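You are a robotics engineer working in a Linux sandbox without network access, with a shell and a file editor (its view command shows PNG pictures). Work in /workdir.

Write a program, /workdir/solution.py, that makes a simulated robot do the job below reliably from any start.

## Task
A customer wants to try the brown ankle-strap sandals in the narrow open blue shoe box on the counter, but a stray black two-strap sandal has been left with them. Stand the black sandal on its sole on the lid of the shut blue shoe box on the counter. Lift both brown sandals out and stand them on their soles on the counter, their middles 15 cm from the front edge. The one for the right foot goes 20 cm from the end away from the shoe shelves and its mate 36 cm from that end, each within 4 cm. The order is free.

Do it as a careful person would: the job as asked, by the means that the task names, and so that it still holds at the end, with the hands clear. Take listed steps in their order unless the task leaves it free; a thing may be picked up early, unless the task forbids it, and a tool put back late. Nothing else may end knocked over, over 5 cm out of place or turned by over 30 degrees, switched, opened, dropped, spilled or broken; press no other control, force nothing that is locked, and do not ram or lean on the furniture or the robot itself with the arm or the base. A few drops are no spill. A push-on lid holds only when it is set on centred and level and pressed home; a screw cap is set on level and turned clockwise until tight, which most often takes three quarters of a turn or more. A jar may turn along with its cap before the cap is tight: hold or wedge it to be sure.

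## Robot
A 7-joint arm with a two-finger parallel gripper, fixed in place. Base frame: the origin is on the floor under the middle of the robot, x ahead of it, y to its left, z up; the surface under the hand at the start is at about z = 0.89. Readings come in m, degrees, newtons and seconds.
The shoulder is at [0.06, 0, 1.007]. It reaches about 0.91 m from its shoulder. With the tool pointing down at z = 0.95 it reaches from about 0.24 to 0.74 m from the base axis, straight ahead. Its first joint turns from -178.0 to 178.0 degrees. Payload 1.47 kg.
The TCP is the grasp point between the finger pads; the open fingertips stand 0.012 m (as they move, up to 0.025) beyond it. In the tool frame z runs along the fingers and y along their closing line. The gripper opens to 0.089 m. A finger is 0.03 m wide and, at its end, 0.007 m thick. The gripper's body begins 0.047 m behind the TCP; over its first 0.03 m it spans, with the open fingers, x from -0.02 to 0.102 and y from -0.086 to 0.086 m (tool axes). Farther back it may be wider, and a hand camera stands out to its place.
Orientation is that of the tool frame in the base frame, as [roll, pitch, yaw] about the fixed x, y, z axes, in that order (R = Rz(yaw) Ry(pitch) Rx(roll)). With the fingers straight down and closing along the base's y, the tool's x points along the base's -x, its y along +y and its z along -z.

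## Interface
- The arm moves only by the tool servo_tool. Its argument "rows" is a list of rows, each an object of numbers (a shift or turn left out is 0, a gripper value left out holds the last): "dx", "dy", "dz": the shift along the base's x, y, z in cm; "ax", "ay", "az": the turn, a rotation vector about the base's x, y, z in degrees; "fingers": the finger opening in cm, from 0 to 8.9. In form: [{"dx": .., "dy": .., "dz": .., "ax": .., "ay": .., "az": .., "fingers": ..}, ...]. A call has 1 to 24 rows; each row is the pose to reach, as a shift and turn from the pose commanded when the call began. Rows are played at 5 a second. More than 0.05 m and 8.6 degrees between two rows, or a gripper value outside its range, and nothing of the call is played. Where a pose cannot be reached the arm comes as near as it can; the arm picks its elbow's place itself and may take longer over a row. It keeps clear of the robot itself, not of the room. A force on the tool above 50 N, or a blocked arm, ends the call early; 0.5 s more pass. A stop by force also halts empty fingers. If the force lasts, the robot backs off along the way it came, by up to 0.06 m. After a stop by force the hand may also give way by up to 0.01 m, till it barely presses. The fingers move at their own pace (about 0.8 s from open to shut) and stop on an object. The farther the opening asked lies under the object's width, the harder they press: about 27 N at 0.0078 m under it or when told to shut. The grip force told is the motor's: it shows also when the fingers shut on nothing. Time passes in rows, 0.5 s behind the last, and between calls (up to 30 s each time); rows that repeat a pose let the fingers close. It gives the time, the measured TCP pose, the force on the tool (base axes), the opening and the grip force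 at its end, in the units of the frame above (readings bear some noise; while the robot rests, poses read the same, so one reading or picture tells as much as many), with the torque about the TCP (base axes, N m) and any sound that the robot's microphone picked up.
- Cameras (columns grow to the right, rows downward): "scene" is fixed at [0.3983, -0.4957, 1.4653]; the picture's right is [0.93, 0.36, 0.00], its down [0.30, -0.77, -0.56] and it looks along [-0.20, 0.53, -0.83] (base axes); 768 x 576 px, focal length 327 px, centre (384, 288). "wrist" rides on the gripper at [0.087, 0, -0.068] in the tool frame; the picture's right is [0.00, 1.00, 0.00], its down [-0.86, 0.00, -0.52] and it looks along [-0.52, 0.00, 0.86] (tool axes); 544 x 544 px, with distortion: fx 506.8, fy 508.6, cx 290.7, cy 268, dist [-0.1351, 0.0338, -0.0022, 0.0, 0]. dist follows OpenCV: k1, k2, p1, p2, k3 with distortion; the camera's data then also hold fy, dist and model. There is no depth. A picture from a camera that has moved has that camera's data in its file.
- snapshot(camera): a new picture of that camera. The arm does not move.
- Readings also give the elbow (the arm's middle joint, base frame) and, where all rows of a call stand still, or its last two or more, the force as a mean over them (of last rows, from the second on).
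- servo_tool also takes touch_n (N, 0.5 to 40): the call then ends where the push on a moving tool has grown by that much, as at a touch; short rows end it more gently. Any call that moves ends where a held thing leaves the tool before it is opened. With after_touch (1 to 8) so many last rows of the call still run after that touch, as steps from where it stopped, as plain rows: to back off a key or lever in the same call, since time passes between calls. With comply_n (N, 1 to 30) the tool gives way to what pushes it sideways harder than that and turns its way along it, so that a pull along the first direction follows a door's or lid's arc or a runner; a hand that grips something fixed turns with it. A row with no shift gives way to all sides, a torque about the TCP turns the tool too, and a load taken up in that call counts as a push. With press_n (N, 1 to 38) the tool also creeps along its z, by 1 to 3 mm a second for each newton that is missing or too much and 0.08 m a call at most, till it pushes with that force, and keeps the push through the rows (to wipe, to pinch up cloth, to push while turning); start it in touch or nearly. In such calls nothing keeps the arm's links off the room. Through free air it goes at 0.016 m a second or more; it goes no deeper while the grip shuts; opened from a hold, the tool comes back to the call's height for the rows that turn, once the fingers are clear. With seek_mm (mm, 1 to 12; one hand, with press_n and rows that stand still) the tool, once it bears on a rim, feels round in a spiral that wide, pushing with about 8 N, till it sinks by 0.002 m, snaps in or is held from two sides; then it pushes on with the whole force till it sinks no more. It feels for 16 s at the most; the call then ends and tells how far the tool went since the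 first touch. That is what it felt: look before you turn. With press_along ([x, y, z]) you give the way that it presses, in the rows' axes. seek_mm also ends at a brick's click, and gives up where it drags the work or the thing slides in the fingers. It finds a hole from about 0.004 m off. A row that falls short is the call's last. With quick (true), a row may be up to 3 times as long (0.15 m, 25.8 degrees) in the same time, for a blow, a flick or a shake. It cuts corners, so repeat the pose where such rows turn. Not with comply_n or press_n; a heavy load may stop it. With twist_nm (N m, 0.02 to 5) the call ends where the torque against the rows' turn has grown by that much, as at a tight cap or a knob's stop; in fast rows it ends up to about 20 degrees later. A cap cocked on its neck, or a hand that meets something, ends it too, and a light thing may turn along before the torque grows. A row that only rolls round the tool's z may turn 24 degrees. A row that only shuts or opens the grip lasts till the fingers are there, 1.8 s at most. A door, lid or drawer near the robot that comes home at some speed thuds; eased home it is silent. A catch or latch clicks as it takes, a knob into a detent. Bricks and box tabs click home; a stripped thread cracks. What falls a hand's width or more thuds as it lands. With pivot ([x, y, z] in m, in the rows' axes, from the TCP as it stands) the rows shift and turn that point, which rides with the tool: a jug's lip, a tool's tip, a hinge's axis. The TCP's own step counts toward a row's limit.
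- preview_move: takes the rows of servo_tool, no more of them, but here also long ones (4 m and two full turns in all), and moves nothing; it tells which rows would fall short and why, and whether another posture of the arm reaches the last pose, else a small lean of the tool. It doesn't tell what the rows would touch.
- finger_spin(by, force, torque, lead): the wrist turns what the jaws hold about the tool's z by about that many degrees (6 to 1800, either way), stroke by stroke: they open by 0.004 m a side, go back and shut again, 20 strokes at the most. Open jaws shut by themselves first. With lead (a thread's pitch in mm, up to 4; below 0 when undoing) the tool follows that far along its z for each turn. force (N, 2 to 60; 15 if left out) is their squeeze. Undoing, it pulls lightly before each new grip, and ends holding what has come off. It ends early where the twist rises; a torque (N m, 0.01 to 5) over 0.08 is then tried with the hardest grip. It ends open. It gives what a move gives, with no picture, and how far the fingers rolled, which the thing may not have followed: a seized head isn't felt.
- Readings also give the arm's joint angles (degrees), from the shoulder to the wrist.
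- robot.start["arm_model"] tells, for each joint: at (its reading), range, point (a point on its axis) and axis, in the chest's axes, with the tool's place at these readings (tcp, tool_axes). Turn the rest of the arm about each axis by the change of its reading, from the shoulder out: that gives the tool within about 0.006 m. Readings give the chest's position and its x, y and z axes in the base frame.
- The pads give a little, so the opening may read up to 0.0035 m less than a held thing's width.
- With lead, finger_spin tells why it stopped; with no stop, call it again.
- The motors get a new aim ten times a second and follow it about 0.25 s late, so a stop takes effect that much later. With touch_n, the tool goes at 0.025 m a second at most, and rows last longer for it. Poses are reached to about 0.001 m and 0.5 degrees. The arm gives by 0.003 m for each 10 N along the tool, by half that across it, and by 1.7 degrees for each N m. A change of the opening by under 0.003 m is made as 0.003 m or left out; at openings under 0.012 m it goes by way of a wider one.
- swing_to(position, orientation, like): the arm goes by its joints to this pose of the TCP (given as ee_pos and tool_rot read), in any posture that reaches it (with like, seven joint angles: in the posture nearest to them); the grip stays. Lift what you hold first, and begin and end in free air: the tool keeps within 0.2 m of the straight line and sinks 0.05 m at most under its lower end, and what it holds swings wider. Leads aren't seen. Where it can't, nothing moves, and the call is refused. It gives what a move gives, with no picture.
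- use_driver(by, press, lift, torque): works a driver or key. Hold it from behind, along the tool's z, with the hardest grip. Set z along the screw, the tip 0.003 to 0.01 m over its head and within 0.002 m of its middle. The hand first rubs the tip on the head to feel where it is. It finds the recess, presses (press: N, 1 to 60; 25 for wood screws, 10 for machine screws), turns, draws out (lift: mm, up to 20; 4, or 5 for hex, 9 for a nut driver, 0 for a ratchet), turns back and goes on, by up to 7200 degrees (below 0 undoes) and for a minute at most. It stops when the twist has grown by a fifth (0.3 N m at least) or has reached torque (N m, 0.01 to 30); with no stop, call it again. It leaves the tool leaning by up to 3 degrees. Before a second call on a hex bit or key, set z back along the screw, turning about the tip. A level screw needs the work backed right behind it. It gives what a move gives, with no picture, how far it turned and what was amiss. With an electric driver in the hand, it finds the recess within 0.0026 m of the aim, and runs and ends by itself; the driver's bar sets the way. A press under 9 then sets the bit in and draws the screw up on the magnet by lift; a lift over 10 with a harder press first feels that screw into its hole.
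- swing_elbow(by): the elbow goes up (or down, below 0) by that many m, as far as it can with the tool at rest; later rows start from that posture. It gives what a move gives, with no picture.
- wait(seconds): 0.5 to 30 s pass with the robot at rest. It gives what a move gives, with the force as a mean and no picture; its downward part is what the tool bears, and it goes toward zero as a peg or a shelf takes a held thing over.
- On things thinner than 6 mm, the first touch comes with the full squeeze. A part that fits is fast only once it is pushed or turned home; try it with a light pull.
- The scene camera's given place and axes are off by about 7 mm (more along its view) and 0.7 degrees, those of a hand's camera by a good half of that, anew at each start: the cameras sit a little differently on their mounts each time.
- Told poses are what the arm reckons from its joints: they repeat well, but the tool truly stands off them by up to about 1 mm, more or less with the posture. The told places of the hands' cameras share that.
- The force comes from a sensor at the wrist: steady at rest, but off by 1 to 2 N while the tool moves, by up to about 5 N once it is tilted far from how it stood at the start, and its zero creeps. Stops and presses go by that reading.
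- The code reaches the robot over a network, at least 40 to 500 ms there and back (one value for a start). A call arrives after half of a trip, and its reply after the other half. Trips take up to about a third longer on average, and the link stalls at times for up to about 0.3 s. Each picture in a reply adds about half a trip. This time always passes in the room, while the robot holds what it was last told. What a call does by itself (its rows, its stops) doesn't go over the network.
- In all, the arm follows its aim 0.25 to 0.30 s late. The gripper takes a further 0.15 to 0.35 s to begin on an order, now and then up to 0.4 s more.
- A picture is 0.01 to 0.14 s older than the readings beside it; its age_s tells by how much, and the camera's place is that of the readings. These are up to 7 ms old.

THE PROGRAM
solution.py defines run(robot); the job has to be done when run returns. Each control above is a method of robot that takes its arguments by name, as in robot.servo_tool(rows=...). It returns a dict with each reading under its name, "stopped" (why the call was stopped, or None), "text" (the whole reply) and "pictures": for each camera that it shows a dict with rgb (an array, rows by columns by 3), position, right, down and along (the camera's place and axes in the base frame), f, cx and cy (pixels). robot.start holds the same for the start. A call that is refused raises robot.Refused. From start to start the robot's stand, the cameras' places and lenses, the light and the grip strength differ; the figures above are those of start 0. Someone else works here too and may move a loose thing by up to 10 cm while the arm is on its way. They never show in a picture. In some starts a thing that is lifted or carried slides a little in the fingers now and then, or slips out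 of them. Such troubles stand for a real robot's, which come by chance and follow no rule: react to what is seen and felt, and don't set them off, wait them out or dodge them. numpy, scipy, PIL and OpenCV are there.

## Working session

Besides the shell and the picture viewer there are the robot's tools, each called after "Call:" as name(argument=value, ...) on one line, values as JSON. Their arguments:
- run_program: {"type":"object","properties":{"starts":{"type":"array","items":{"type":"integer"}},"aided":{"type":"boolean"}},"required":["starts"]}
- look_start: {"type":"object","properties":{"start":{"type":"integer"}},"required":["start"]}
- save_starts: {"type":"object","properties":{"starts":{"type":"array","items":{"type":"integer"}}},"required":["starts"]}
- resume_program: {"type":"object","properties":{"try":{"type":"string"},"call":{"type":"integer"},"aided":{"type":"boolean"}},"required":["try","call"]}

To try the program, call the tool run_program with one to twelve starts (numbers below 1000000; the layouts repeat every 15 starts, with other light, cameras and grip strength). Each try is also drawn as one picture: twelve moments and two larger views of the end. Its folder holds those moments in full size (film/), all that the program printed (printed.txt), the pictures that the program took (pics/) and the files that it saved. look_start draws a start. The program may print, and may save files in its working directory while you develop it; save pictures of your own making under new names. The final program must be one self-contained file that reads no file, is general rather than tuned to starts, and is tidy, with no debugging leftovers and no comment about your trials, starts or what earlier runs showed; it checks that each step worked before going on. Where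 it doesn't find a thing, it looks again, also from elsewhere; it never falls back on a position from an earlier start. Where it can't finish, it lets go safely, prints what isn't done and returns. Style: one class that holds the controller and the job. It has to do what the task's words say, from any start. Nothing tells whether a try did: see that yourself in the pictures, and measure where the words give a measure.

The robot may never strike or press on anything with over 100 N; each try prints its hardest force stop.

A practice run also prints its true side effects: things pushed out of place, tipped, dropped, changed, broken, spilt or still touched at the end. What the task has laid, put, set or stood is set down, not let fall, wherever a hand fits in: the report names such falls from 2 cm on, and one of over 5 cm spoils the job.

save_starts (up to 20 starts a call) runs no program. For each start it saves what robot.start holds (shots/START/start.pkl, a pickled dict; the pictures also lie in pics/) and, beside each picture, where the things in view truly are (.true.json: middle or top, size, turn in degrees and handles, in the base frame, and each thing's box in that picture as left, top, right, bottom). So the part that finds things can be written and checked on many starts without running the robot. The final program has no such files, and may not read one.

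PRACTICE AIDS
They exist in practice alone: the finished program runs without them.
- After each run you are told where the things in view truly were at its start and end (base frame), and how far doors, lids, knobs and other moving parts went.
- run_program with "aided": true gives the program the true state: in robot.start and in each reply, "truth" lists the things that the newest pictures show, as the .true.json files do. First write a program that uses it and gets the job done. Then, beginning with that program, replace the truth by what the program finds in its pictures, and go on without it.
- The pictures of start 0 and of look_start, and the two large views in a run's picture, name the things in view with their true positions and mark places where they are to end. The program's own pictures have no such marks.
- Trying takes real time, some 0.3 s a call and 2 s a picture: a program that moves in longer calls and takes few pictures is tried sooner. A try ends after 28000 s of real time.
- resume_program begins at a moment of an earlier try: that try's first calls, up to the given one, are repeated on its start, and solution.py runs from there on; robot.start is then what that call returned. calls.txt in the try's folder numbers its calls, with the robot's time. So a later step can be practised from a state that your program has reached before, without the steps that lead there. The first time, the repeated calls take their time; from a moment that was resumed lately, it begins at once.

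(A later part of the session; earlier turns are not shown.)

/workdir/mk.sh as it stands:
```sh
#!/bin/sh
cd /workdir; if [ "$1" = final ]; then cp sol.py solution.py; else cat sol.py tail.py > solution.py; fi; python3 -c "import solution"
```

```bash
cd /workdir && sed -n 780,1090p sol.py; cat tail.py
```

```text
        outside = np.maximum(np.maximum(blocks[:, 0] - local, local - blocks[:, 1]), 0)
        return np.sqrt(np.square(outside).sum(1).min(initial=1))

    @staticmethod
    def lowest(blocks, pose):
        """The height of the lowest corner of blocks at a pose."""
        return (blocks * pose[2, :3]).min(1).sum(1).min() + pose[2, 3]

    def clearance(self, blocks, pose, points):
        """The least distance from blocks at a pose to these points and to the counter."""
        return min(self.lowest(blocks, pose) - TOP, self.distance(blocks, pose, points))

    def room(self, pose, opening, points):
        """How much more room than it needs the hand has at a pose."""
        return min(self.clearance(self.fingers(opening), pose, points) - 0.0015,
                   self.clearance(HAND, pose, points) - 0.005)

    def obstacles(self, *but):
        return np.vstack([apply(thing.pose, thing.corners) for thing in self.known() if thing.name not in but])

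    def grasps(self, sandal):
        """All ways to hold a sandal, as tool poses in its own frame."""
        shape, side = SANDALS[sandal.kind], sandal.side
        strap_x, strap_width, *_, skew = shape["straps"][0]
        found = []

        def add(cost, tip, approach, closing, width, opening):
            for sign in (1, -1):
                pose = aimed(np.array(tip) - self.fingertip(width) * approach, approach, sign * closing)
                found.append(SimpleNamespace(cost=cost, pose=pose, width=width, opening=opening))

        # By the two edges of the toe strap, with the fingertips just over the footbed.
        edges = unit((1, skew * side, 0))
        for angle in np.radians(np.arange(-78, 79, 6)):
            approach = apply(frame(turn=angle * edges), -Z)
            tip = strap_x * X - 0.015 * approach * (1, 1, 0) + (shape["sole"] + 0.005 + 0.015 * abs(np.sin(angle))) * Z
            add(0, tip, approach, edges, strap_width - 0.003, 0.065)
        # Across the middle of the sole: from above, as deep as there is room for, or from below.
        for angle in np.radians(np.arange(-40, 41, 10)):
            approach, rise = np.array([np.sin(angle), 0, -np.cos(angle)]), 0.015 * abs(np.sin(angle))
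            x = 0.004 + 0.012 * approach[0]
            y = sandal.corners[abs(sandal.corners[:, 0] - x) < 0.015, 1]
            middle, width = (y.min() + y.max()) / 2, np.ptp(y)
            for cost, height in ((0, -0.002), (0.7, 0.002 + rise), (1.2, 0.004 + rise)):
                add(cost + (sandal.kind == "brown"), (x, middle, height), approach, Y, width, OPEN)
            add(1, (x, middle, 0.022), approach * (1, 1, -1), Y, width, OPEN)
        # By the footbed and the underside, from either side.
        for sign in (1, -1):
            add(2, (shape["waist"], 0.0045 * side, 0.006), sign * Y, Z, 0.009, 0.034)
        return found

    def free_grasps(self, sandal):
        """The grasps that the arm can get to from above. Tight ones and those that have failed cost more."""
        around = self.obstacles(sandal.name)
        everything = np.vstack([around, apply(sandal.pose, sandal.fine.points)])
        free = []
        for grasp in self.grasps(sandal):
            pose = sandal.pose @ grasp.pose
            if pose[2, 2] > -0.4:
                continue
            path = [pose @ frame(-back * Z) for back in np.linspace(STAND_OFF, 0, 6)]
            room = min(self.room(pose, grasp.width, around),
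                       *(self.room(step, grasp.opening, everything) for step in path))
            if room <= 0:
                continue
            grasp.entry = [self.above(path[0]), path[0], pose]
            if self.posture(grasp.entry) is not None:
                grasp.cost += 1 + pose[2, 2] + 2 * max(0, 1 - room / 0.005)
                grasp.cost += 2 * (self.distance(self.fingers(grasp.opening), pose, self.clutter) < 0.004)
                grasp.cost += sum(near(grasp.pose, miss, 0.002, 2) for miss in sandal.misses)
                free.append(grasp)
        return free

    def goal(self, name):
        """Where a sandal is to stand: along the lid, or on the counter with its toe to the front."""
        if name == "black":
            return self.things["shut box"].pose @ frame(BOXES["shut box"][2] * Z)
        return self.counter @ frame((self.inward * FROM_END[name], FROM_FRONT, 0), -np.pi / 2 * Z)

    def in_the_way(self, name, pose):
        """Whether a sandal at this pose takes up the place of another."""
        return any(near(self.goal(other), pose, 0.11, 180) for other in FROM_END if other != name)

    def spots(self, sandal, final):
        """Free places for a sandal, with their costs: at its goal, or else on the counter for the while."""
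        name = sandal.name
        if not final:
            options = [(6, self.counter @ frame((self.inward * along, FROM_FRONT, 0), heading * Z))
                       for along in np.arange(0.08, 1.1, 0.04) for heading in (-np.pi / 2, np.pi / 2)]
            options = [(cost + 2 * self.in_the_way(name, pose) + 3 * apart(pose, sandal.pose)[0], pose)
                       for cost, pose in options]
        elif name == "black":
            options = [(40 * np.hypot(x, y), self.goal(name) @ frame((x, y, 0), heading * Z))
                       for x in (0, -0.02, 0.02) for y in (0, -0.02, 0.02) for heading in (0, np.pi)]
        else:
            options = [(60 * np.hypot(x, y) + cost, self.goal(name) @ frame((x, y, 0), heading * Z))
                       for x in (0, -0.012, 0.006, 0.012) for y in (0, -0.01, 0.01)
                       for heading, cost in ((0, 0), (np.pi, 4), (0.3, 4), (-0.3, 4))]
        around = self.obstacles(name, "shut box" if final and name == "black" else None)
        return [(cost + 2 * max(0, 1 - self.distance(sandal.blocks, pose, self.clutter) / 0.01), pose)
                for cost, pose in options if self.distance(sandal.blocks, pose, around) > (0.01 if final else 0.04)]

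    def route(self, sandal, grasp, start, end):
        """A low way for the tool, from above one pose to above another, that clears everything."""
        around = np.vstack([self.obstacles(sandal.name), self.clutter])
        hand = np.vstack([HAND, self.fingers(grasp.width)])
        poses, heights = [start, *between(start, end, 0.035, 14)], []
        for pose in poses:
            pose = raised(pose, CRUISE + 0.1)
            while (spare := min(self.clearance(hand, pose, around) - 0.02,
                                self.clearance(sandal.blocks, pose @ inv(grasp.pose), around) - 0.025)) > 0.003:
                pose = frame(-spare * Z) @ pose
            heights.append(pose[2, 3])
        heights = np.minimum(np.maximum.accumulate(heights), np.maximum.accumulate(heights[::-1])[::-1])
        return [raised(pose, height) for pose, height in zip(poses, heights)]

    def set_downs(self, sandal, grasps, final):
        """Ways to set a sandal down, cheapest first.

        Where the hand can't stand it flat, it comes down rolled a little and settles, turning in the
        fingers. Away from its goal it may also be left on its side. The tool is at end when the sandal
        first touches and at low when it has settled, or when fingertips that stand out below it touch.
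        """
        rolls = (0, 5, 10, 15, 20, 25) if final else (0, 15, 30, 45, 90, 105, 120)
        spots, options = self.spots(sandal, final), []
        for roll in np.union1d(rolls, np.negative(rolls)):
            rolled = frame(turn=np.radians(roll) * X)
            rolled = frame(-apply(rolled, sandal.corners)[:, 2].min() * Z) @ rolled
            for grasp in grasps:
                end = rolled @ grasp.pose
                sink = max(0, (end @ frame(PADS) - grasp.pose @ frame(PADS))[2, 3]) if final else 0
                gap = max(0, sink - self.lowest(self.fingers(grasp.width), end))
                low = frame((gap - sink) * Z) @ end
                if gap > 0.014 or self.lowest(HAND, low) < 0.006:
                    continue
                end = raised(end, low[2, 3])
                for cost, spot in spots:
                    cost += grasp.cost + 50 * gap + abs(roll) / (15 if final else 30)
                    cost += apart(sandal.pose @ grasp.pose, spot @ end)[1] / 180
                    options.append(SimpleNamespace(cost=cost, grasp=grasp, spot=spot, end=spot @ end,
                                                   low=spot @ low, rest=spot @ end @ inv(grasp.pose)))
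        return sorted(options, key=lambda option: option.cost)

    def plan(self, sandal, grasps, to_goal=True):
        """The cheapest way to carry a sandal to its goal or, failing that, to a free spot. None if there is none."""
        around = self.obstacles(sandal.name)
        for final in (True, False) if to_goal else (False,):
            solved = 0
            for plan in self.set_downs(sandal, grasps, final):
                grasp, away = plan.grasp, plan.low @ frame(-0.06 * Z)
                if min(self.room(pose, grasp.opening, around) for pose in (plan.low, away)) < 0:
                    continue
                if (solved := solved + 1) > 150:
                    break
                if self.posture([plan.low, away]) is None:
                    continue
                plan.way = self.route(sandal, grasp, sandal.pose @ grasp.pose, plan.end)
                path = [*plan.way, plan.low, away, self.above(away)]
                if self.held:
                    if self.can_follow(path, np.radians(self.state["joint angles"])):
                        return plan
                elif (joints := self.posture(grasp.entry + path)) is not None:
                    plan.joints = joints
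                    return plan
        return None

    # ---------------------------------------------------------------- handling

    def pick(self, sandal, plan):
        """Grip a sandal and lift it. False if it wasn't where it had been seen or the fingers missed it."""
        grasp = plan.grasp
        high, before, pose = grasp.entry
        if not (self.swing(high, plan.joints)
                and self.move_by_way_of([before], opening=grasp.opening) and self.still_there(sandal)):
            return False
        self.feel_toward(pose)
        if near(self.tool, pose, 0.006, 3) and self.still_there(sandal):
            self.set_fingers(0)
            if 0.7 * grasp.width < self.state["grip_width"] < grasp.width + 0.008:
                self.held, self.hold = sandal, SimpleNamespace(**vars(grasp))
                self.move_by_way_of(plan.way[:1], step=0.015)
                return True
            self.set_fingers(grasp.opening)
        self.move_by_way_of([before], step=0.02)
        return False

    def watch(self):
        """See how the sandal now sits in the fingers. Gives the view, or None if the sandal has slipped out."""
        sandal, hold = self.held, self.hold
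        sandal.pose = self.tool @ inv(hold.pose)
        if self.state["grip_width"] < 0.35 * hold.width:
            sandal.lost_at = frame((TOP + 0.05 - sandal.pose[2, 3]) * Z) @ sandal.pose
            self.held = sandal.pose = None
            return None
        view = self.snapshot()
        old, new = [fit(sandal, sandal.pose, [view], [view.depth]) for fit in (self.judge, self.refine)]
        if new.good and new.quality > old.quality + 0.05:
            sandal.pose, hold.pose = new.pose, inv(new.pose) @ self.tool
        return view

    def lid_below(self, view):
        """Whether the view past the held sandal, as far as it can tell, shows the lid where it was."""
        lid = self.things["shut box"]
        sight = cv2.erode(self.clear_sight(view, lid.name), np.ones((15, 15)))
        fit = self.judge(lid, lid.pose, [view], [sight])
        return fit.quality > 0.55 or fit.seen < 3000

    def carry(self, sandal):
        """Carry the held sandal to its place and lower it till it rests, planning anew whenever it slides."""
        to_goal = True
        for _ in range(6):
            if not (plan := self.watch() and self.plan(sandal, [self.hold], to_goal)):
                break
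            arrived = self.move_by_way_of(plan.way)
            if not (view := self.watch()):
                break
            if plan.spot[2, 3] > TOP + 0.05 and not self.lid_below(view):
                to_goal = False
            elif arrived and near(plan.end @ inv(self.hold.pose), plan.rest, 0.012, 8):
                self.feel_toward(frame(-0.015 * Z) @ plan.low, force=6)
                if not self.watch():
                    break
                if near(sandal.pose, plan.rest, 0.016, 13) or near(sandal.pose, plan.spot, 0.016, 13):
                    self.release()
                    break
                self.move_by_way_of(plan.way[-1:], step=0.015)
        if self.held:
            self.let_go()

    def release(self):
        """Open the fingers and draw them back."""
        self.set_fingers(self.hold.opening)
        self.held = None
        self.move_by_way_of([self.tool @ frame(-0.06 * Z)], step=0.015)

    def let_go(self):
        """Lower the held sandal onto whatever is below it, and release it there."""
        self.feel_toward(frame((TOP - self.tool[2, 3]) * Z) @ self.tool)
        self.held.pose = self.tool @ inv(self.hold.pose)
        self.release()

    # ---------------------------------------------------------------- the job

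    def in_place(self, name):
        """Whether a sandal, as last seen, stands on its sole where it belongs."""
        sandal = self.things[name]
        if sandal.pose is None or self.things["shut box"].pose is None and name == "black":
            return False
        local = inv(self.goal(name)) @ sandal.pose
        if local[2, 2] < np.cos(np.radians(8)) or abs(local[2, 3]) > 0.01:
            return False
        if name == "black":
            return np.all(abs(apply(local, sandal.corners)[:, :2]) < np.array(BOXES["shut box"][:2]) / 2 + 0.005)
        return np.hypot(*local[:2, 3]) < 0.026

    def must_wait(self, sandal):
        """Whether another sandal lies on this one or in its place, and so has to go first."""
        for other in self.known(but=sandal.name):
            if other.kind != "box" and other.pose[2, 3] > sandal.pose[2, 3] + 0.01:
                if any(self.distance(sandal.blocks, frame(up * Z) @ sandal.pose, apply(other.pose, other.corners)) == 0
                       for up in (0.03, 0.06, 0.09)):
                    return True
        return not self.spots(sandal, final=True) and not self.in_the_way(sandal.name, sandal.pose)

    def relocate(self, name):
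        """One attempt at taking a sandal to its place. False if there is no way to at present."""
        if name == "black" and not self.locate("shut box"):
            return False
        sandal = self.things[name]
        plan = None if self.must_wait(sandal) else self.plan(sandal, self.free_grasps(sandal))
        if plan is None:
            return False
        if self.pick(sandal, plan):
            self.carry(sandal)
        else:
            sandal.misses.append(plan.grasp.pose)
        return True

    def work(self):
        """Go on until every sandal has been seen in its place since the hand last touched anything."""
        tries = dict.fromkeys(DUTIES, 0)
        queue = list(DUTIES)
        while queue:
            name = queue.pop(0)
            found = self.locate(name)
            if self.in_place(name) or tries[name] >= MOST_TRIES:
                continue
            if found and self.relocate(name):
                tries[name] += 1
                queue = [name] + sorted((other for other in DUTIES if other != name), key=self.in_place)
            else:
                tries[name] += 2
                queue.append(name)

    def run(self):
        try:
            if self.survey():
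                self.work()
            else:
                print("The counter's end and the two shoe boxes were not all found.")
        except self.robot.Refused as refusal:
            print("The robot refused a move:", refusal)
        if self.held:
            self.let_go()
        self.rise()
        for name, duty in DUTIES.items():
            print("Done:" if self.in_place(name) else "Not done:", duty)


def run(robot):
    SandalJob(robot).run()


# ======== dev logging only ========
import time, pickle, builtins, traceback
np.set_printoptions(precision=1, suppress=True, linewidth=200)
def log(*a): builtins.print(*a, file=open('log.txt', 'a'))
_U = unit([1, 1, 0]); _V = unit([1, -1, 0])
class Dev(SandalJob):
    truth = None; nv = 0; nc = 0; keep = True
    def uvh(s, p):
        l = apply(inv(s.counter), p); return np.array([l[0] * s.inward, l[1], l[2]]) * 1e3
    def say(s, th, pose=None):
        pose = th.pose if pose is None else pose
        if pose is None: return 'None'
        c = apply(pose, Z * (.026 if th.kind != 'box' else .05)); yaw = np.degrees(np.arctan2(pose[1, 0], pose[0, 0])); tilt = np.degrees(np.arccos(min(1, pose[2, 2])))
        out = '%s y%.0f t%.0f' % (s.uvh(c), yaw, tilt)
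        key = {'open box': 'harbour', 'shut box': 'lid', 'black': 'black two'}.get(th.name, 'walnut ankle')
        T = [t for t in s.truth or [] if key in t['name'] and 'centre' in t]
        if T:
            t = min(T, key=lambda t: np.linalg.norm(c - t['centre'])); d = (c - t['centre']) * 1e3; m = 90 if th.kind == 'box' else 360
            out += ' ERR %s' % np.array([d @ _U, d @ _V, d[2] * (th.kind != 'box'), (yaw - t['yaw'] + m / 2) % m - m / 2, tilt - t.get('tilt', 0)])
        return out
    def snapshot(s):
        real = s.robot
        class P:
            def snapshot(_, camera):
                r = real.snapshot(camera=camera); s.truth = r.get('truth'); s.pic = r['pictures'][camera]; return r
        s.robot = P()
        try: v = super().snapshot()
        finally: s.robot = real
        s.nv += 1; v.n = s.nv
        if s.keep and s.truth and v.tool[2, 3] < CRUISE - .015:
            pickle.dump(dict(rgb=v.rgb.round().astype(np.uint8), mask=v.depth > 0, camera=v.camera, tool=v.tool, truth=s.truth, wood=s.wood, held=s.held and s.held.name, w=s.state['grip_width']), open('n%02d.pkl' % s.nv, 'wb'))
        return v
    def draw(s, tag, views, things):
        ims = []
        for v in views:
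            im = (255 * (v.rgb[..., ::-1].clip(0, 255) / 255) ** .7).astype(np.uint8).copy()
            for th, pose in things:
                if pose is None: continue
                d = s.render(v, th, pose); e = cv2.morphologyEx(np.minimum(d, 2), cv2.MORPH_GRADIENT, np.ones((2, 2))) > .012
                im[e] = {'left': (0, 255, 0), 'right': (255, 0, 255), 'black': (0, 255, 255)}.get(th.name, (255, 255, 0))
            ims.append(im)
        s.nc += 1; cv2.imwrite('d%02d_%s.jpg' % (s.nc, tag.replace(' ', '')), np.hstack(ims))
    def search(s, thing, views, sights):
        f = super().search(thing, views, sights); s.lastfit = f; return f
    def recognise(s, name, views):
        t = time.time(); ok = super().recognise(name, views); f = s.lastfit
        log('  rec', name, ok, len(views), None if f is None else 'q%.2f s%.0f' % (f.quality, f.score / 1e3), s.say(s.things[name]), '%.1fs' % (time.time() - t))
        if name not in BOXES or not ok: s.draw('rec' + name, views, [(s.things[name], s.things[name].pose if ok else f and f.pose)])
        return ok
    def find_counter(s, views):
        ok = super().find_counter(views); log('counter', ok, len(views), ok and s.counter[:2, 3] * 1e3, ok and np.degrees(np.arctan2(s.counter[1, 1], s.counter[0, 1])), 'wood', s.wood, 'mount', s.mount_error[:3, 3] * 1e3); return ok
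    def locate(s, name):
        log('LOCATE', name, 't', s.state['t']); return super().locate(name)
    def look(s, *a):
        v = super().look(*a)
        if v is None: log('  no view', a)
        return v
    def swing(s, pose, joints):
        ok = super().swing(pose, joints)
        if not ok: log('  SWING FAILED', pose[:3, 3] * 1e3, np.degrees(joints))
        return ok
    def move(s, poses, opening=None, **o):
        ok = super().move(poses, opening, **o); s.truth = s.state.get('truth') or s.truth
        if not ok: log('  stop', (s.state['stopped'] or '')[:90], 'short', np.array(apart(s.tool, poses[-1])) * (1e3, 1), 'F', s.state['ft_force'], [l[:150] for l in s.state['text'].split('\n') if 'reach' in l])
        return ok
    def plan(s, sandal, grasps, to_goal=True):
        t = time.time(); p = super().plan(sandal, grasps, to_goal)
        if p is None: log('  NO PLAN', len(grasps)); return p
        g = p.grasp; rest = p.rest
        log('  plan', len(grasps), 'cost %.2f w%.0f' % (g.cost, g.width * 1e3), 'z', g.pose[:3, 2] * 10, 'x', g.pose[:3, 0] * 10, 'rest', SandalJob.__name__[:0] + s.say(sandal, rest).split('ERR')[0], 'h', [int((q[2, 3] - TOP) * 1e3) for q in p.way[::3]], '%.1fs' % (time.time() - t))
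        return p
    def judge(s, *a):
        f = super().judge(*a); s.fits.append((f, a[2])); del s.fits[:-3]; return f
    fits = []
    def still_there(s, sandal):
        ok = super().still_there(sandal); (a, v), (b, _) = s.fits[-2:]
        log('  there', ok, 'q %.2f %.2f ratio %.2f' % (a.quality, b.quality, a.score / max(b.score, 1)), np.array(apart(a.pose, b.pose)) * (1e3, 1)); s.draw('there', v, [(sandal, a.pose)]); return ok
    def set_fingers(s, o):
        super().set_fingers(o)
        if o < OPEN: log('  fingers', o, s.state['grip_width'], s.state['finger_force'], s.state['ft_force'])
    def watch(s):
        th = s.held; v = super().watch()
        if not v: log('  LOST', s.state['grip_width']); return v
        (a, _), (b, _) = s.fits[-2:]
        log('  watch w%.1f q %.2f %.2f' % (s.state['grip_width'] * 1e3, a.quality, b.quality), 'SLID' if th.pose is b.pose else '', np.array(apart(a.pose, b.pose)) * (1e3, 1), 'old', s.say(th, a.pose).split('ERR')[-1], 'new', s.say(th, b.pose)); s.draw('watch', [v], [(th, th.pose)]); return v
    def lid_below(s, v):
        ok = super().lid_below(v); f = s.fits[-1][0]; log('  lid', ok, '%.2f %.0f' % (f.quality, f.score / 1e3)); return ok
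    def let_go(s):
        log('  LET GO'); super().let_go()
def run(robot):
    t = time.time(); J = Dev(robot)
    try: J.run()
    except Exception: log(traceback.format_exc()); print('EXC', traceback.format_exc()[-600:])
    log('END t', J.state['t'], 'real %.0f cpu %.0f' % (time.time() - t, time.process_time()), 'pics', J.nv)
```

```bash
cd /workdir && cp sol.py src/sol_v2.py && ./mk.sh final && cmp sol.py solution.py && echo ok
```

```text
ok
```

Call:
run_program(starts=[28,29,30,31,32,33])

```text
start 28: the program ran to its end; ended at 200 s after 113 calls; force stops 0; side effects: none; picture: runs/012_start28/film.png
truly, at the start (base frame, m): black two-strap sandal middle [0.58, -0.283, 1.016], turned -135.0 degrees; 168 by 300 mm shoe box lid middle [0.75, -0.113, 0.974], turned -135.0 degrees; walnut ankle-strap sandal middle [0.551, -0.313, 0.931], turned 135.0 degrees; walnut ankle-strap sandal middle [0.61, -0.254, 0.931], turned 135.0 degrees
truly, at the end (base frame, m): black two-strap sandal middle [0.747, -0.116, 1.014], turned 135.0 degrees; 168 by 300 mm shoe box lid middle [0.75, -0.113, 0.974], turned -135.0 degrees; walnut ankle-strap sandal middle [0.378, -0.423, 0.916], turned 135.0 degrees; walnut ankle-strap sandal middle [0.258, -0.547, 0.916], turned 135.0 degrees; crepe suede brush middle [0.527, -0.534, 0.905], turned -51.0 degrees; new hold card middle [0.47, -0.626, 0.89], turned -131.0 degrees; foam applicator middle [0.591, -0.47, 0.903]; harbour sandal box middle [0.58, -0.283, 0.94], turned -135.0 degrees; dust cloth middle [0.325, -0.742, 0.893], its own corners [[0.317, -0.657, 0.891], [0.313, -0.66, 0.893], [0.315, -0.663, 0.894], [0.321, -0.662, 0.896]], 27% lying open; VOID stamp middle [0.658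, -0.587, 0.929], turned -130.0 degrees
truly, parts that move: printer power switch turns from -12 (shut) to 12 (open) degrees: 12 at the start, 12 to 12 on the way, 12 at the end
Done: the black sandal on the lid of the shut box
Done: the right brown sandal on the counter
Done: the left brown sandal on the counter

start 29: the program ran to its end; ended at 222 s after 113 calls; force stops 0; side effects: none; picture: runs/012_start29/film.png
truly, at the start (base frame, m): black two-strap sandal middle [0.58, -0.283, 1.016], turned -135.0 degrees; 168 by 300 mm shoe box lid middle [0.75, -0.113, 0.974], turned -135.0 degrees; walnut ankle-strap sandal middle [0.551, -0.313, 0.931], turned 135.0 degrees; stock counter top [1.004, -0.141, 0.89], turned -135.0 degrees; walnut ankle-strap sandal middle [0.61, -0.254, 0.931], turned 135.0 degrees; old sale sticker middle [0.649, -0.06, 0.988], turned -125.0 degrees; harbour sandal box middle [0.58, -0.283, 0.94], turned -135.0 degrees; fern sandal box middle [0.75, -0.113, 0.938], turned -135.0 degrees; foam applicator middle [0.591, -0.47, 0.903]
truly, at the end (base frame, m): black two-strap sandal middle [0.755, -0.115, 1.014], turned 136.0 degrees; 168 by 300 mm shoe box lid middle [0.75, -0.113, 0.974], turned -135.0 degrees; walnut ankle-strap sandal middle [0.377, -0.423, 0.916], turned 135.0 degrees; stock counter top [1.004, -0.141, 0.89], turned -135.0 degrees; walnut ankle-strap sandal middle [0.258, -0.549, 0.916], turned 135.0 degrees; crepe suede brush middle [0.527, -0.534, 0.905], turned -51.0 degrees; new hold card middle [0.47, -0.626, 0.89], turned -131.0 degrees; foam applicator middle [0.591, -0.47, 0.903]; harbour sandal box middle [0.58, -0.283, 0.94], turned -135.0 degrees; dust cloth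 middle [0.325, -0.742, 0.893], its own corners [[0.317, -0.657, 0.891], [0.313, -0.66, 0.893], [0.315, -0.663, 0.894], [0.321, -0.662, 0.896]], 27% lying open
truly, parts that move: top care unit drawer slides from 0 (shut) to 465 (open) mm: 0 at the start, 0 to 0 on the way, 0 at the end; print key slides from 0 (shut) to 3 (open) mm: -0 at the start, -0 to -0 on the way, -0 at the end; printer power switch turns from -12 (shut) to 12 (open) degrees: 12 at the start, 12 to 12 on the way, 12 at the end
Done: the black sandal on the lid of the shut box
Done: the right brown sandal on the counter
Done: the left brown sandal on the counter

start 30: the program ran to its end; ended at 247 s after 149 calls; force stops 0; side effects: none; picture: runs/012_start30/film.png
truly, at the start (base frame, m): black two-strap sandal middle [0.474, -0.248, 1.016], turned -135.0 degrees; 168 by 300 mm shoe box lid middle [0.643, -0.078, 0.974], turned -135.0 degrees; walnut ankle-strap sandal middle [0.445, -0.277, 0.931], turned 135.0 degrees; stock counter top [0.898, -0.106, 0.89], turned -135.0 degrees; walnut ankle-strap sandal middle [0.504, -0.219, 0.931], turned 135.0 degrees; old sale sticker middle [0.543, -0.025, 0.988], turned -125.0 degrees; fern sandal box middle [0.643, -0.078, 0.938], turned -135.0 degrees
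truly, at the end (base frame, m): black two-strap sandal middle [0.65, -0.081, 1.014], turned 136.0 degrees; 168 by 300 mm shoe box lid middle [0.643, -0.078, 0.974], turned -135.0 degrees; walnut ankle-strap sandal middle [0.27, -0.392, 0.916], turned 135.0 degrees; stock counter top [0.898, -0.106, 0.89], turned -135.0 degrees; walnut ankle-strap sandal middle [0.155, -0.514, 0.916], turned 135.0 degrees; crepe suede brush middle [0.421, -0.499, 0.905], turned -51.0 degrees; new hold card middle [0.364, -0.59, 0.89], turned -131.0 degrees; foam applicator middle [0.484, -0.435, 0.903]; harbour sandal box middle [0.475, -0.25, 0.94], turned -135.0 degrees; dust cloth middle [0.219, -0.707, 0.893], its own corners [[0.211, -0.622, 0.891], [0.206, -0.625, 0.893], [0.209, -0.627, 0.894], [0.215, -0.626, 0.896]], 27% lying open; VOID stamp middle [0.552, -0.552, 0.929], turned -130.0 degrees; parcel scale tare button middle [0.326, -0.786, 0.954], slid to -0.0 (shut 0.0, open 0.002)
truly, parts that move: top care unit drawer slides from 0 (shut) to 465 (open) mm: 0 at the start, 0 to 0 on the way, 0 at the end; printer power switch turns from -12 (shut) to 12 (open) degrees: 12 at the start, 12 to 12 on the way, 12 at the end; print key slides from 0 (shut) to 3 (open) mm: -0 at the start, -0 to -0 on the way, -0 at the end; clear key slides from 0 (shut) to 3 (open) mm: -0 at the start, -0 to -0 on the way, -0 at the end; markdown dial turns from -45 (shut) to 45 (open) degrees: -45 at the start, -45 to -45 on the way, -45 at the end; scanner trigger slides from 0 (shut) to 5 (open) mm: -0 at the start, -0 to -0 on the way, -0 at the end; parcel scale tare button slides from 0 (shut) to 2 (open) mm: -0 at the start, -0 to -0 on the way, -0 at the end
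Done: the black sandal on the lid of the shut box
Done: the right brown sandal on the counter
Done: the left brown sandal on the counter

start 31: the program ran to its end; ended at 184 s after 113 calls; force stops 0; side effects: none; picture: runs/012_start31/film.png
truly, at the start (base frame, m): black two-strap sandal middle [0.51, -0.283, 1.016], turned -135.0 degrees; 168 by 300 mm shoe box lid middle [0.679, -0.113, 0.974], turned -135.0 degrees; walnut ankle-strap sandal middle [0.48, -0.313, 0.931], turned 135.0 degrees; stock counter top [0.933, -0.141, 0.89], turned -135.0 degrees; walnut ankle-strap sandal middle [0.539, -0.254, 0.931], turned 135.0 degrees; old sale sticker middle [0.578, -0.06, 0.988], turned -125.0 degrees; fern sandal box middle [0.679, -0.113, 0.938], turned -135.0 degrees; harbour sandal box middle [0.509, -0.283, 0.94], turned -135.0 degrees
truly, at the end (base frame, m): black two-strap sandal middle [0.678, -0.11, 1.014], turned 136.0 degrees; 168 by 300 mm shoe box lid middle [0.679, -0.113, 0.974], turned -135.0 degrees; walnut ankle-strap sandal middle [0.314, -0.426, 0.916], turned 136.0 degrees; stock counter top [0.933, -0.141, 0.89], turned -135.0 degrees; walnut ankle-strap sandal middle [0.191, -0.544, 0.916], turned 133.0 degrees; crepe suede brush middle [0.46, -0.536, 0.905], turned -53.0 degrees; new hold card middle [0.4, -0.626, 0.89], turned -131.0 degrees; foam applicator middle [0.52, -0.47, 0.903]; harbour sandal box middle [0.509, -0.282, 0.94], turned -135.0 degrees; dust cloth middle [0.255, -0.742, 0.893], its own corners [[0.247, -0.657, 0.891], [0.242, -0.66, 0.893], [0.244, -0.663, 0.894], [0.25, -0.662, 0.896]], 27% lying open; VOID stamp middle [0.587, -0.587, 0.929], turned -130.0 degrees
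truly, parts that move: printer power switch turns from -12 (shut) to 12 (open) degrees: 12 at the start, 12 to 12 on the way, 12 at the end; print key slides from 0 (shut) to 3 (open) mm: -0 at the start, -0 to -0 on the way, -0 at the end; clear key slides from 0 (shut) to 3 (open) mm: -0 at the start, -0 to -0 on the way, -0 at the end; markdown dial turns from -45 (shut) to 45 (open) degrees: -45 at the start, -45 to -45 on the way, -45 at the end; scanner trigger slides from 0 (shut) to 5 (open) mm: -0 at the start, -0 to -0 on the way, -0 at the end
Done: the black sandal on the lid of the shut box
Done: the right brown sandal on the counter
Done: the left brown sandal on the counter

start 32: the program ran to its end; ended at 178 s after 113 calls; force stops 0; side effects: none; picture: runs/012_start32/film.png
truly, at the start (base frame, m): black two-strap sandal middle [0.58, -0.283, 1.016], turned -135.0 degrees; 168 by 300 mm shoe box lid middle [0.75, -0.113, 0.974], turned -135.0 degrees; walnut ankle-strap sandal middle [0.551, -0.313, 0.931], turned 135.0 degrees; stock counter top [1.004, -0.141, 0.89], turned -135.0 degrees; walnut ankle-strap sandal middle [0.61, -0.254, 0.931], turned 135.0 degrees; harbour sandal box middle [0.58, -0.283, 0.94], turned -135.0 degrees; crepe suede brush middle [0.527, -0.534, 0.905], turned -51.0 degrees; foam applicator middle [0.591, -0.47, 0.903]; new hold card middle [0.47, -0.626, 0.89], turned -131.0 degrees; old sale sticker middle [0.649, -0.06, 0.988], turned -125.0 degrees
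truly, at the end (base frame, m): black two-strap sandal middle [0.746, -0.104, 1.014], turned 137.0 degrees; 168 by 300 mm shoe box lid middle [0.75, -0.113, 0.974], turned -135.0 degrees; walnut ankle-strap sandal middle [0.381, -0.42, 0.916], turned 136.0 degrees; stock counter top [1.004, -0.141, 0.89], turned -135.0 degrees; walnut ankle-strap sandal middle [0.259, -0.549, 0.916], turned 133.0 degrees; crepe suede brush middle [0.529, -0.535, 0.905], turned -51.0 degrees; new hold card middle [0.47, -0.626, 0.89], turned -131.0 degrees; foam applicator middle [0.591, -0.47, 0.903]; harbour sandal box middle [0.577, -0.289, 0.94], turned -137.0 degrees; dust cloth middle [0.325, -0.742, 0.893], its own corners [[0.317, -0.657, 0.891], [0.313, -0.66, 0.893], [0.315, -0.663, 0.894], [0.321, -0.662, 0.896]], 27% lying open; VOID stamp middle [0.658, -0.587, 0.929], turned -130.0 degrees
truly, parts that move: top care unit drawer slides from 0 (shut) to 465 (open) mm: 0 at the start, 0 to 0 on the way, 0 at the end; printer power switch turns from -12 (shut) to 12 (open) degrees: 12 at the start, 12 to 12 on the way, 12 at the end; print key slides from 0 (shut) to 3 (open) mm: -0 at the start, -0 to -0 on the way, -0 at the end; printer lid turns from 0 (shut) to 100 (open) degrees: -0 at the start, -0 to -0 on the way, -0 at the end
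Done: the black sandal on the lid of the shut box
Done: the right brown sandal on the counter
Done: the left brown sandal on the counter

start 33: the program ran to its end; ended at 194 s after 113 calls; force stops 0; side effects: none; picture: runs/012_start33/film.png
truly, at the start (base frame, m): black two-strap sandal middle [0.474, -0.247, 1.016], turned -135.0 degrees; 168 by 300 mm shoe box lid middle [0.643, -0.078, 0.974], turned -135.0 degrees; walnut ankle-strap sandal middle [0.445, -0.277, 0.931], turned 135.0 degrees; stock counter top [0.898, -0.106, 0.89], turned -135.0 degrees; walnut ankle-strap sandal middle [0.504, -0.219, 0.931], turned 135.0 degrees; old sale sticker middle [0.543, -0.025, 0.988], turned -125.0 degrees; harbour sandal box middle [0.474, -0.247, 0.94], turned -135.0 degrees
truly, at the end (base frame, m): black two-strap sandal middle [0.641, -0.077, 1.014], turned -46.0 degrees; 168 by 300 mm shoe box lid middle [0.644, -0.078, 0.974], turned -135.0 degrees; walnut ankle-strap sandal middle [0.271, -0.382, 0.916], turned 135.0 degrees; stock counter top [0.898, -0.106, 0.89], turned -135.0 degrees; walnut ankle-strap sandal middle [0.156, -0.51, 0.916], turned 135.0 degrees; crepe suede brush middle [0.421, -0.498, 0.905], turned -51.0 degrees; new hold card middle [0.364, -0.59, 0.89], turned -131.0 degrees; foam applicator middle [0.484, -0.435, 0.903]; harbour sandal box middle [0.474, -0.248, 0.94], turned -135.0 degrees; dust cloth middle [0.219, -0.707, 0.893], its own corners [[0.211, -0.622, 0.891], [0.207, -0.625, 0.893], [0.209, -0.627, 0.894], [0.215, -0.626, 0.896]], 27% lying open
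truly, parts that move: top care unit drawer slides from 0 (shut) to 465 (open) mm: 0 at the start, 0 to 0 on the way, 0 at the end; print key slides from 0 (shut) to 3 (open) mm: -0 at the start, -0 to -0 on the way, -0 at the end
Done: the black sandal on the lid of the shut box
Done: the right brown sandal on the counter
Done: the left brown sandal on the counter
```

```bash
cd /workdir && cut -c1-220 runs/012_start30/calls.txt | sed -n 28,150p
```

```text
28 42.4 s servo_tool
29 44.6 s swing_to
30 44.7 s snapshot
31 46.2 s swing_to
32 46.3 s snapshot
33 50.5 s swing_to
34 50.6 s snapshot
35 58.2 s swing_to
36 58.4 s snapshot
37 60.2 s swing_to
38 60.3 s snapshot
39 62.3 s swing_to
40 62.5 s snapshot
41 67.6 s swing_to
42 68.5 s servo_tool
43 68.7 s snapshot
44 73.9 s servo_tool
45 74.1 s snapshot
46 76.3 s servo_tool
47 77.3 s servo_tool
48 80.5 s swing_to
49 80.6 s snapshot
50 82.1 s swing_to
51 82.2 s snapshot
52 85.9 s swing_to
53 86.0 s snapshot
54 94.2 s swing_to
55 94.4 s snapshot
56 96.2 s swing_to
57 96.4 s snapshot
58 98.3 s swing_to
59 98.5 s snapshot
60 103.4 s swing_to
61 104.3 s servo_tool
62 104.5 s snapshot
63 109.7 s servo_tool
64 109.8 s snapshot
65 112.4 s servo_tool
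66 113.5 s servo_tool
67 113.6 s snapshot
68 117.6 s servo_tool
69 117.8 s snapshot
70 120.4 s servo_tool
71 120.6 s snapshot
72 122.3 s servo_tool
73 123.9 s servo_tool
74 125.2 s servo_tool
75 127.4 s swing_to
76 127.5 s snapshot
77 130.1 s swing_to
78 130.2 s snapshot
79 131.8 s swing_to
80 132.1 s snapshot
81 137.1 s swing_to
82 137.3 s snapshot
83 139.0 s swing_to
84 139.2 s snapshot
85 140.8 s swing_to
86 141.0 s snapshot
87 149.1 s swing_to
88 150.8 s servo_tool
89 151.0 s snapshot
90 155.9 s servo_tool
91 156.1 s snapshot
92 158.6 s servo_tool
93 161.2 s servo_tool
94 161.4 s snapshot
95 165.7 s servo_tool
96 165.9 s snapshot
97 168.5 s servo_tool
98 168.7 s snapshot
99 170.4 s servo_tool
100 172.0 s servo_tool
101 173.7 s servo_tool
102 175.0 s servo_tool
103 178.6 s swing_to
104 178.7 s snapshot
105 181.2 s swing_to
106 181.4 s snapshot
107 183.1 s swing_to
108 183.3 s snapshot
109 186.8 s swing_to
110 186.9 s snapshot
111 188.6 s swing_to
112 188.8 s snapshot
113 190.4 s swing_to
114 190.6 s snapshot
115 195.8 s swing_to
116 197.5 s servo_tool
117 197.6 s snapshot
118 203.3 s servo_tool
119 203.5 s snapshot
120 205.8 s servo_tool
121 208.3 s servo_tool
122 208.4 s snapshot
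123 213.4 s servo_tool
124 213.6 s snapshot
125 216.8 s servo_tool
126 216.9 s snapshot
127 218.6 s servo_tool
128 220.4 s servo_tool
129 221.9 s servo_tool
130 223.4 s servo_tool
131 226.3 s swing_to
132 226.5 s snapshot
133 228.9 s swing_to
134 229.1 s snapshot
135 230.8 s swing_to
136 231.0 s snapshot
137 234.5 s swing_to
138 234.7 s snapshot
139 236.4 s swing_to
140 236.5 s snapshot
141 238.3 s swing_to
142 238.4 s snapshot
143 243.0 s swing_to
144 243.2 s snapshot
145 244.9 s swing_to
146 245.1 s snapshot
147 246.8 s swing_to
148 247.0 s snapshot
```

View /workdir/runs/012_start30/film.png

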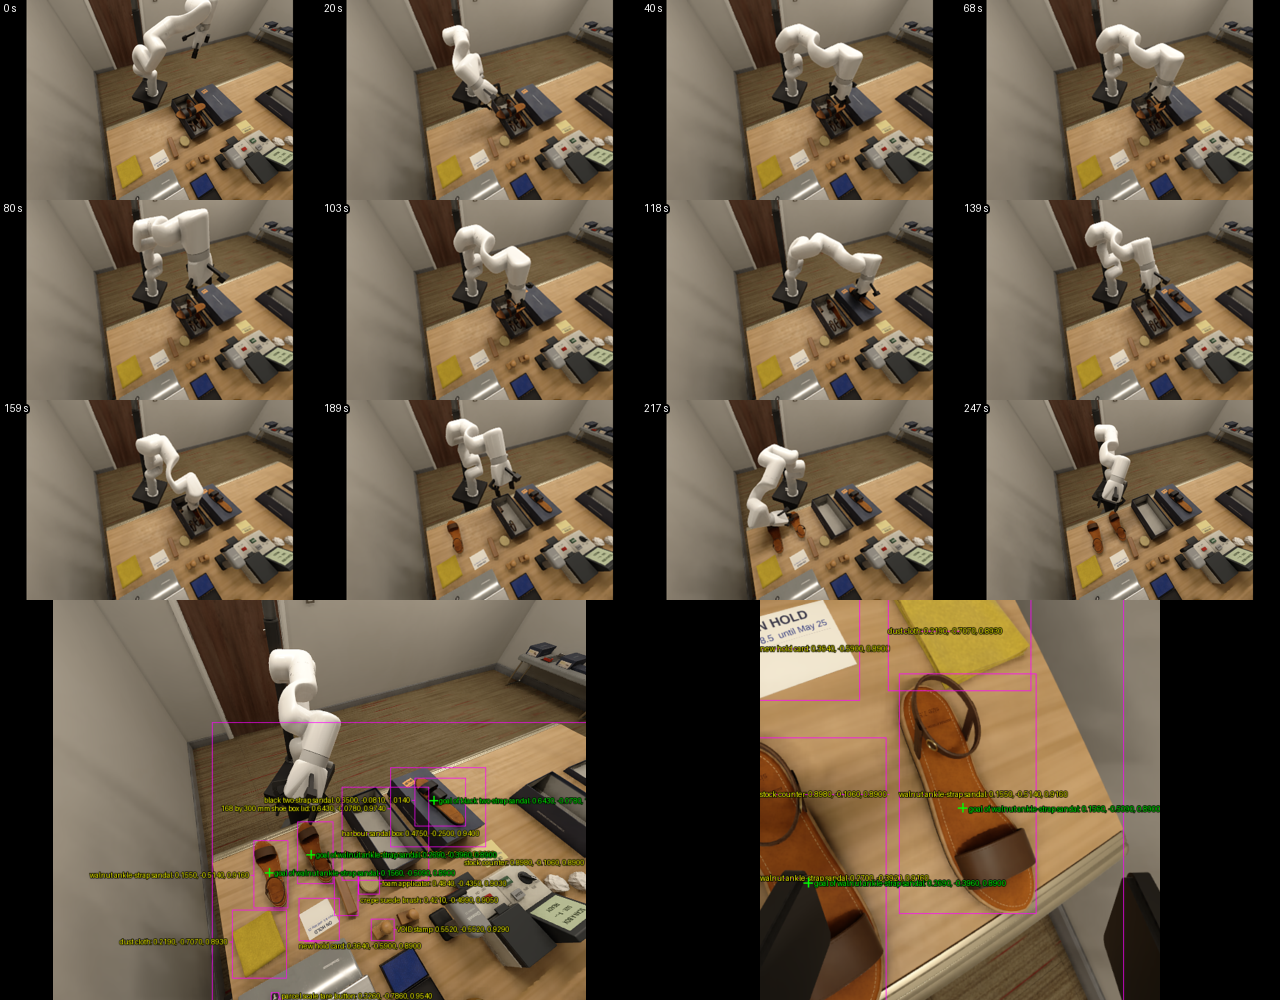

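```bash
cd /workdir && ./mk.sh dev && sed -n 18,30p runs/012_start30/calls.txt
```

```text
18 24.1 s snapshot
19 30.9 s swing_to
20 31.0 s snapshot
21 32.8 s swing_to
22 32.9 s snapshot
23 34.9 s swing_to
24 35.1 s snapshot
25 40.0 s swing_to
26 40.9 s servo_tool
27 41.1 s snapshot
28 42.4 s servo_tool
29 44.6 s swing_to
30 44.7 s snapshot
```

Call:
run_program(starts=[30], aided=true)

```text
start 30: the program ran to its end; ended at 176 s after 113 calls; force stops 0; side effects: none; picture: runs/013_start30/film.png
truly, at the start (base frame, m): black two-strap sandal middle [0.474, -0.248, 1.016], turned -135.0 degrees; 168 by 300 mm shoe box lid middle [0.643, -0.078, 0.974], turned -135.0 degrees; walnut ankle-strap sandal middle [0.445, -0.277, 0.931], turned 135.0 degrees; stock counter top [0.898, -0.106, 0.89], turned -135.0 degrees; walnut ankle-strap sandal middle [0.504, -0.219, 0.931], turned 135.0 degrees; old sale sticker middle [0.543, -0.025, 0.988], turned -125.0 degrees; fern sandal box middle [0.643, -0.078, 0.938], turned -135.0 degrees
truly, at the end (base frame, m): black two-strap sandal middle [0.648, -0.079, 1.014], turned 136.0 degrees; 168 by 300 mm shoe box lid middle [0.643, -0.078, 0.974], turned -135.0 degrees; walnut ankle-strap sandal middle [0.271, -0.394, 0.916], turned 136.0 degrees; stock counter top [0.898, -0.106, 0.89], turned -135.0 degrees; walnut ankle-strap sandal middle [0.157, -0.516, 0.916], turned 136.0 degrees; crepe suede brush middle [0.421, -0.499, 0.905], turned -51.0 degrees; new hold card middle [0.364, -0.59, 0.89], turned -131.0 degrees; foam applicator middle [0.484, -0.435, 0.903]; harbour sandal box middle [0.474, -0.25, 0.94], turned -135.0 degrees; dust cloth middle [0.219, -0.707, 0.893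], its own corners [[0.211, -0.622, 0.891], [0.206, -0.625, 0.893], [0.209, -0.627, 0.894], [0.215, -0.626, 0.896]], 27% lying open; VOID stamp middle [0.552, -0.552, 0.929], turned -130.0 degrees; parcel scale tare button middle [0.326, -0.786, 0.954], slid to -0.0 (shut 0.0, open 0.002)
truly, parts that move: printer power switch turns from -12 (shut) to 12 (open) degrees: 12 at the start, 12 to 12 on the way, 12 at the end; print key slides from 0 (shut) to 3 (open) mm: -0 at the start, -0 to -0 on the way, -0 at the end; clear key slides from 0 (shut) to 3 (open) mm: -0 at the start, -0 to -0 on the way, -0 at the end; markdown dial turns from -45 (shut) to 45 (open) degrees: -45 at the start, -45 to -45 on the way, -45 at the end; parcel scale tare button slides from 0 (shut) to 2 (open) mm: -0 at the start, -0 to -0 on the way, -0 at the end
Done: the black sandal on the lid of the shut box
Done: the right brown sandal on the counter
Done: the left brown sandal on the counter
```

```bash
cd /workdir && cut -c1-200 runs/013_start30/log.txt | head -40; ls runs/012_start30/pics | head -60; cat off2.py
```

```text
counter True 6 [ -89.2 -549.4] -44.50000000000002 wood [188.1 142.5  92.8] mount [ 2.1 -2.1  3.3]
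  rec shut box True 6 q0.84 s91 [852.7 195.   50. ] y135 t0 ERR [ 3.4  3.1 -0.   0.1  0. ] 0.4s
  rec open box True 6 q0.39 s19 [611.6 193.2  50. ] y-45 t0 0.6s
LOCATE black t 14.0
  rec open box True 3 q0.49 s103 [610.6 192.6  50. ] y135 t0 ERR [ 0.2  2.9 -0.  -0.4  0. ] 0.9s
  rec black True 3 q0.67 s74 [610.  190.9 128.3] y-135 t2 ERR [ 0.3  0.5  2.3 -0.2  1.7] 1.2s
LOCATE shut box t 23.3
  rec shut box True 3 q0.87 s389 [852.  193.5  50. ] y135 t0 ERR [ 2.6  1.7 -0.   0.3  0. ] 0.5s
  plan 49 cost 0.00 w60 z [  0.   0. -10.] x [-10.   0.   0.] rest [852.  193.5 126. ] y135 t0  h [145, 145, 142] 0.4s
  there True q 0.54 0.65 ratio 0.79 [4.9 1.9]
  there True q 0.58 0.69 ratio 0.83 [2.2 5.4]
  fingers 0 0.0625 24.2 [-0.4, 0.4, 2.7]
  watch w62.0 q 0.50 0.63 SLID [1.6 7.7] old  [ 0.  -1.5  2.2 -0.1  1.6] new [612.3 191.6 150.5] y-136 t7 ERR [ 1.9 -1.   1.5 -0.8  7.4]
  plan 1 cost 0.00 w60 z [-1.3  0.2 -9.9] x [-9.9 -0.1  1.3] rest [852.  193.5 128.7] y135 t0  h [156, 151, 144] 0.0s
  watch w62.0 q 0.50 0.58 SLID [3.8 2.4] old  [ 0.4  0.1  2.6 -0.6 -7.7] new [850.6 194.6 146.3] y136 t2 ERR [-1.   0.7 -0.7 -0.3 -5.6]
  lid True 0.90 64
  stop stopped in row 7: the force on the tool changed by as much as was asked; the commanded pos short [15.1  0.2] F [0.9, 0.3, -0.4] []
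  watch w62.0 q 0.38 0.60 SLID [6.2 6.5] old  [-1.4 -1.7  1.5 -0.4  2.3] new [851.3 192.5 121.4] y136 t4 ERR [-0.9 -3.5 -2.6 -0.2  4.2]
LOCATE black t 55.4
  no view (array([ 0.6, -0.1,  1. ]), array([-0.3, -0.4, -1. ]), 0.36)
  rec shut box True 3 q0.83 s168 [852.8 193.   50. ] y135 t0 ERR [ 3.4  1.2 -0.  -0.   0. ] 0.5s
  rec black True 3 q0.68 s45 [853.9 197.  126.3] y136 t2 ERR [1.7 0.9 2.3 0.4 2.3] 1.0s
LOCATE right t 62.5
  rec open box True 3 q0.59 s126 [610.9 191.1  50. ] y135 t0 ERR [ 1.2  0.7 -0.  -0.   0. ] 0.8s
  rec right True 3 q0.69 s26 [652.4 192.1  43.4] y135 t88 ERR [1.  0.6 2.4 0.4 0.4] 1.0s
  rec left True 3 q0.73 s27 [569.4 191.6  42.9] y135 t88 ERR [ 1.4  0.9  1.9 -0.4  0.3] 1.0s
  plan 8 cost 0.11 w33 z [ 0.9  9.5 -3.1] x [0.3 3.1 9.5] rest [195.5 150.   32.7] y136 t10  h [209, 214, 130, 95, 73] 0.1s
  there True q 0.66 0.86 ratio 0.74 [6.2 2.2]
  there True q 0.68 0.83 ratio 0.78 [5.4 1.2]
  fingers 0 0.0332 27.7 [-0.7, 0.3, 0.7]
  watch w32.3 q 0.71 0.78 SLID [2.5 2.2] old  [ 0.9 -1.6  3.1  0.3  1.4] new [651.2 192.3 165.6] y134 t86 ERR [-1.  -1.3  2.6 -0.6 -0.6]
  plan 1 cost 0.11 w33 z [ 1.   9.4 -3.4] x [0.1 3.4 9.4] rest [197.7 150.   29.5] y136 t5  h [210, 215, 132, 99, 75] 0.0s
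  watch w31.9 q 0.73 0.80 SLID [1.9 2.1] old  [ 1.2 -1.3  2.5  0.  -0.6] new [197.8 149.3  55.8] y136 t4 ERR [ 0.7 -2.2  3.8  0.5 -2.4]
  stop stopped in row 9: the force on the tool changed by as much as was asked; the commanded pos short [16.3  0.4] F [1.6, 0.7, 0.3] []
  watch w31.9 q 0.74 0.84 SLID [4.5 5.5] old  [ 1.8 -2.4  0.5  0.1  2.8] new [197.9 151.2  29.2] y137 t4 ERR [ 1.6 -1.   3.2  1.4  3.7]
  fingers 0.065 0.0649 0.0 [0.5, -0.1, -0.3]
LOCATE right t 98.9
  rec right True 3 q0.80 s58 [194.8 154.   27.7] y135 t0 ERR [-1.5  1.9  1.7 -0.6  0.5] 1.1s
LOCATE left t 111.7
  rec open box True 3 q0.79 s100 [611.6 193.3  50. ] y-45 t0 ERR [ 1.9  2.8 -0.  -0.2  0. ] 0.8s
000_scene.json
000_scene.png
000_wrist.json
000_wrist.png
002_wrist.json
002_wrist.png
005_wrist.json
005_wrist.png
007_wrist.json
007_wrist.png
009_wrist.json
009_wrist.png
012_wrist.json
012_wrist.png
014_wrist.json
014_wrist.png
017_wrist.json
017_wrist.png
019_wrist.json
019_wrist.png
021_wrist.json
021_wrist.png
024_wrist.json
024_wrist.png
026_wrist.json
026_wrist.png
028_wrist.json
028_wrist.png
032_wrist.json
032_wrist.png
035_wrist.json
035_wrist.png
038_wrist.json
038_wrist.png
041_wrist.json
041_wrist.png
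044_wrist.json
044_wrist.png
046_wrist.json
046_wrist.png
048_wrist.json
048_wrist.png
052_wrist.json
052_wrist.png
055_wrist.json
055_wrist.png
060_wrist.json
060_wrist.png
062_wrist.json
062_wrist.png
065_wrist.json
065_wrist.png
068_wrist.json
068_wrist.png
070_wrist.json
070_wrist.png
072_wrist.json
072_wrist.png
076_wrist.json
076_wrist.png
# offline access to the pictures of sol.py runs
from off import *
import json,re
class Fake2:
    def __init__(s): s.start=L('shots/0/start.pkl')
    def snapshot(s,camera): return {'pictures':{'wrist':s.pic}}
def pics(run): return sorted(glob.glob(run+'/pics/*_wrist.png'))[1:]
def view2(J,f,grip=.089):
    p=json.load(open(f[:-4]+'.json')); p['rgb']=cv2.imread(f)[...,::-1]; J.robot.pic=p
    T=J.camera_of(p)@inv(J.mount); J.state=dict(ee_pos=T[:3,3],tool_rot=Rotation.from_matrix(T[:3,:3]).as_euler('xyz',degrees=True),grip_width=grip); return J.snapshot()
def sweep2(run):
    J=SandalJob(Fake2()); return J,[view2(J,f) for f in pics(run)[:6]]
```

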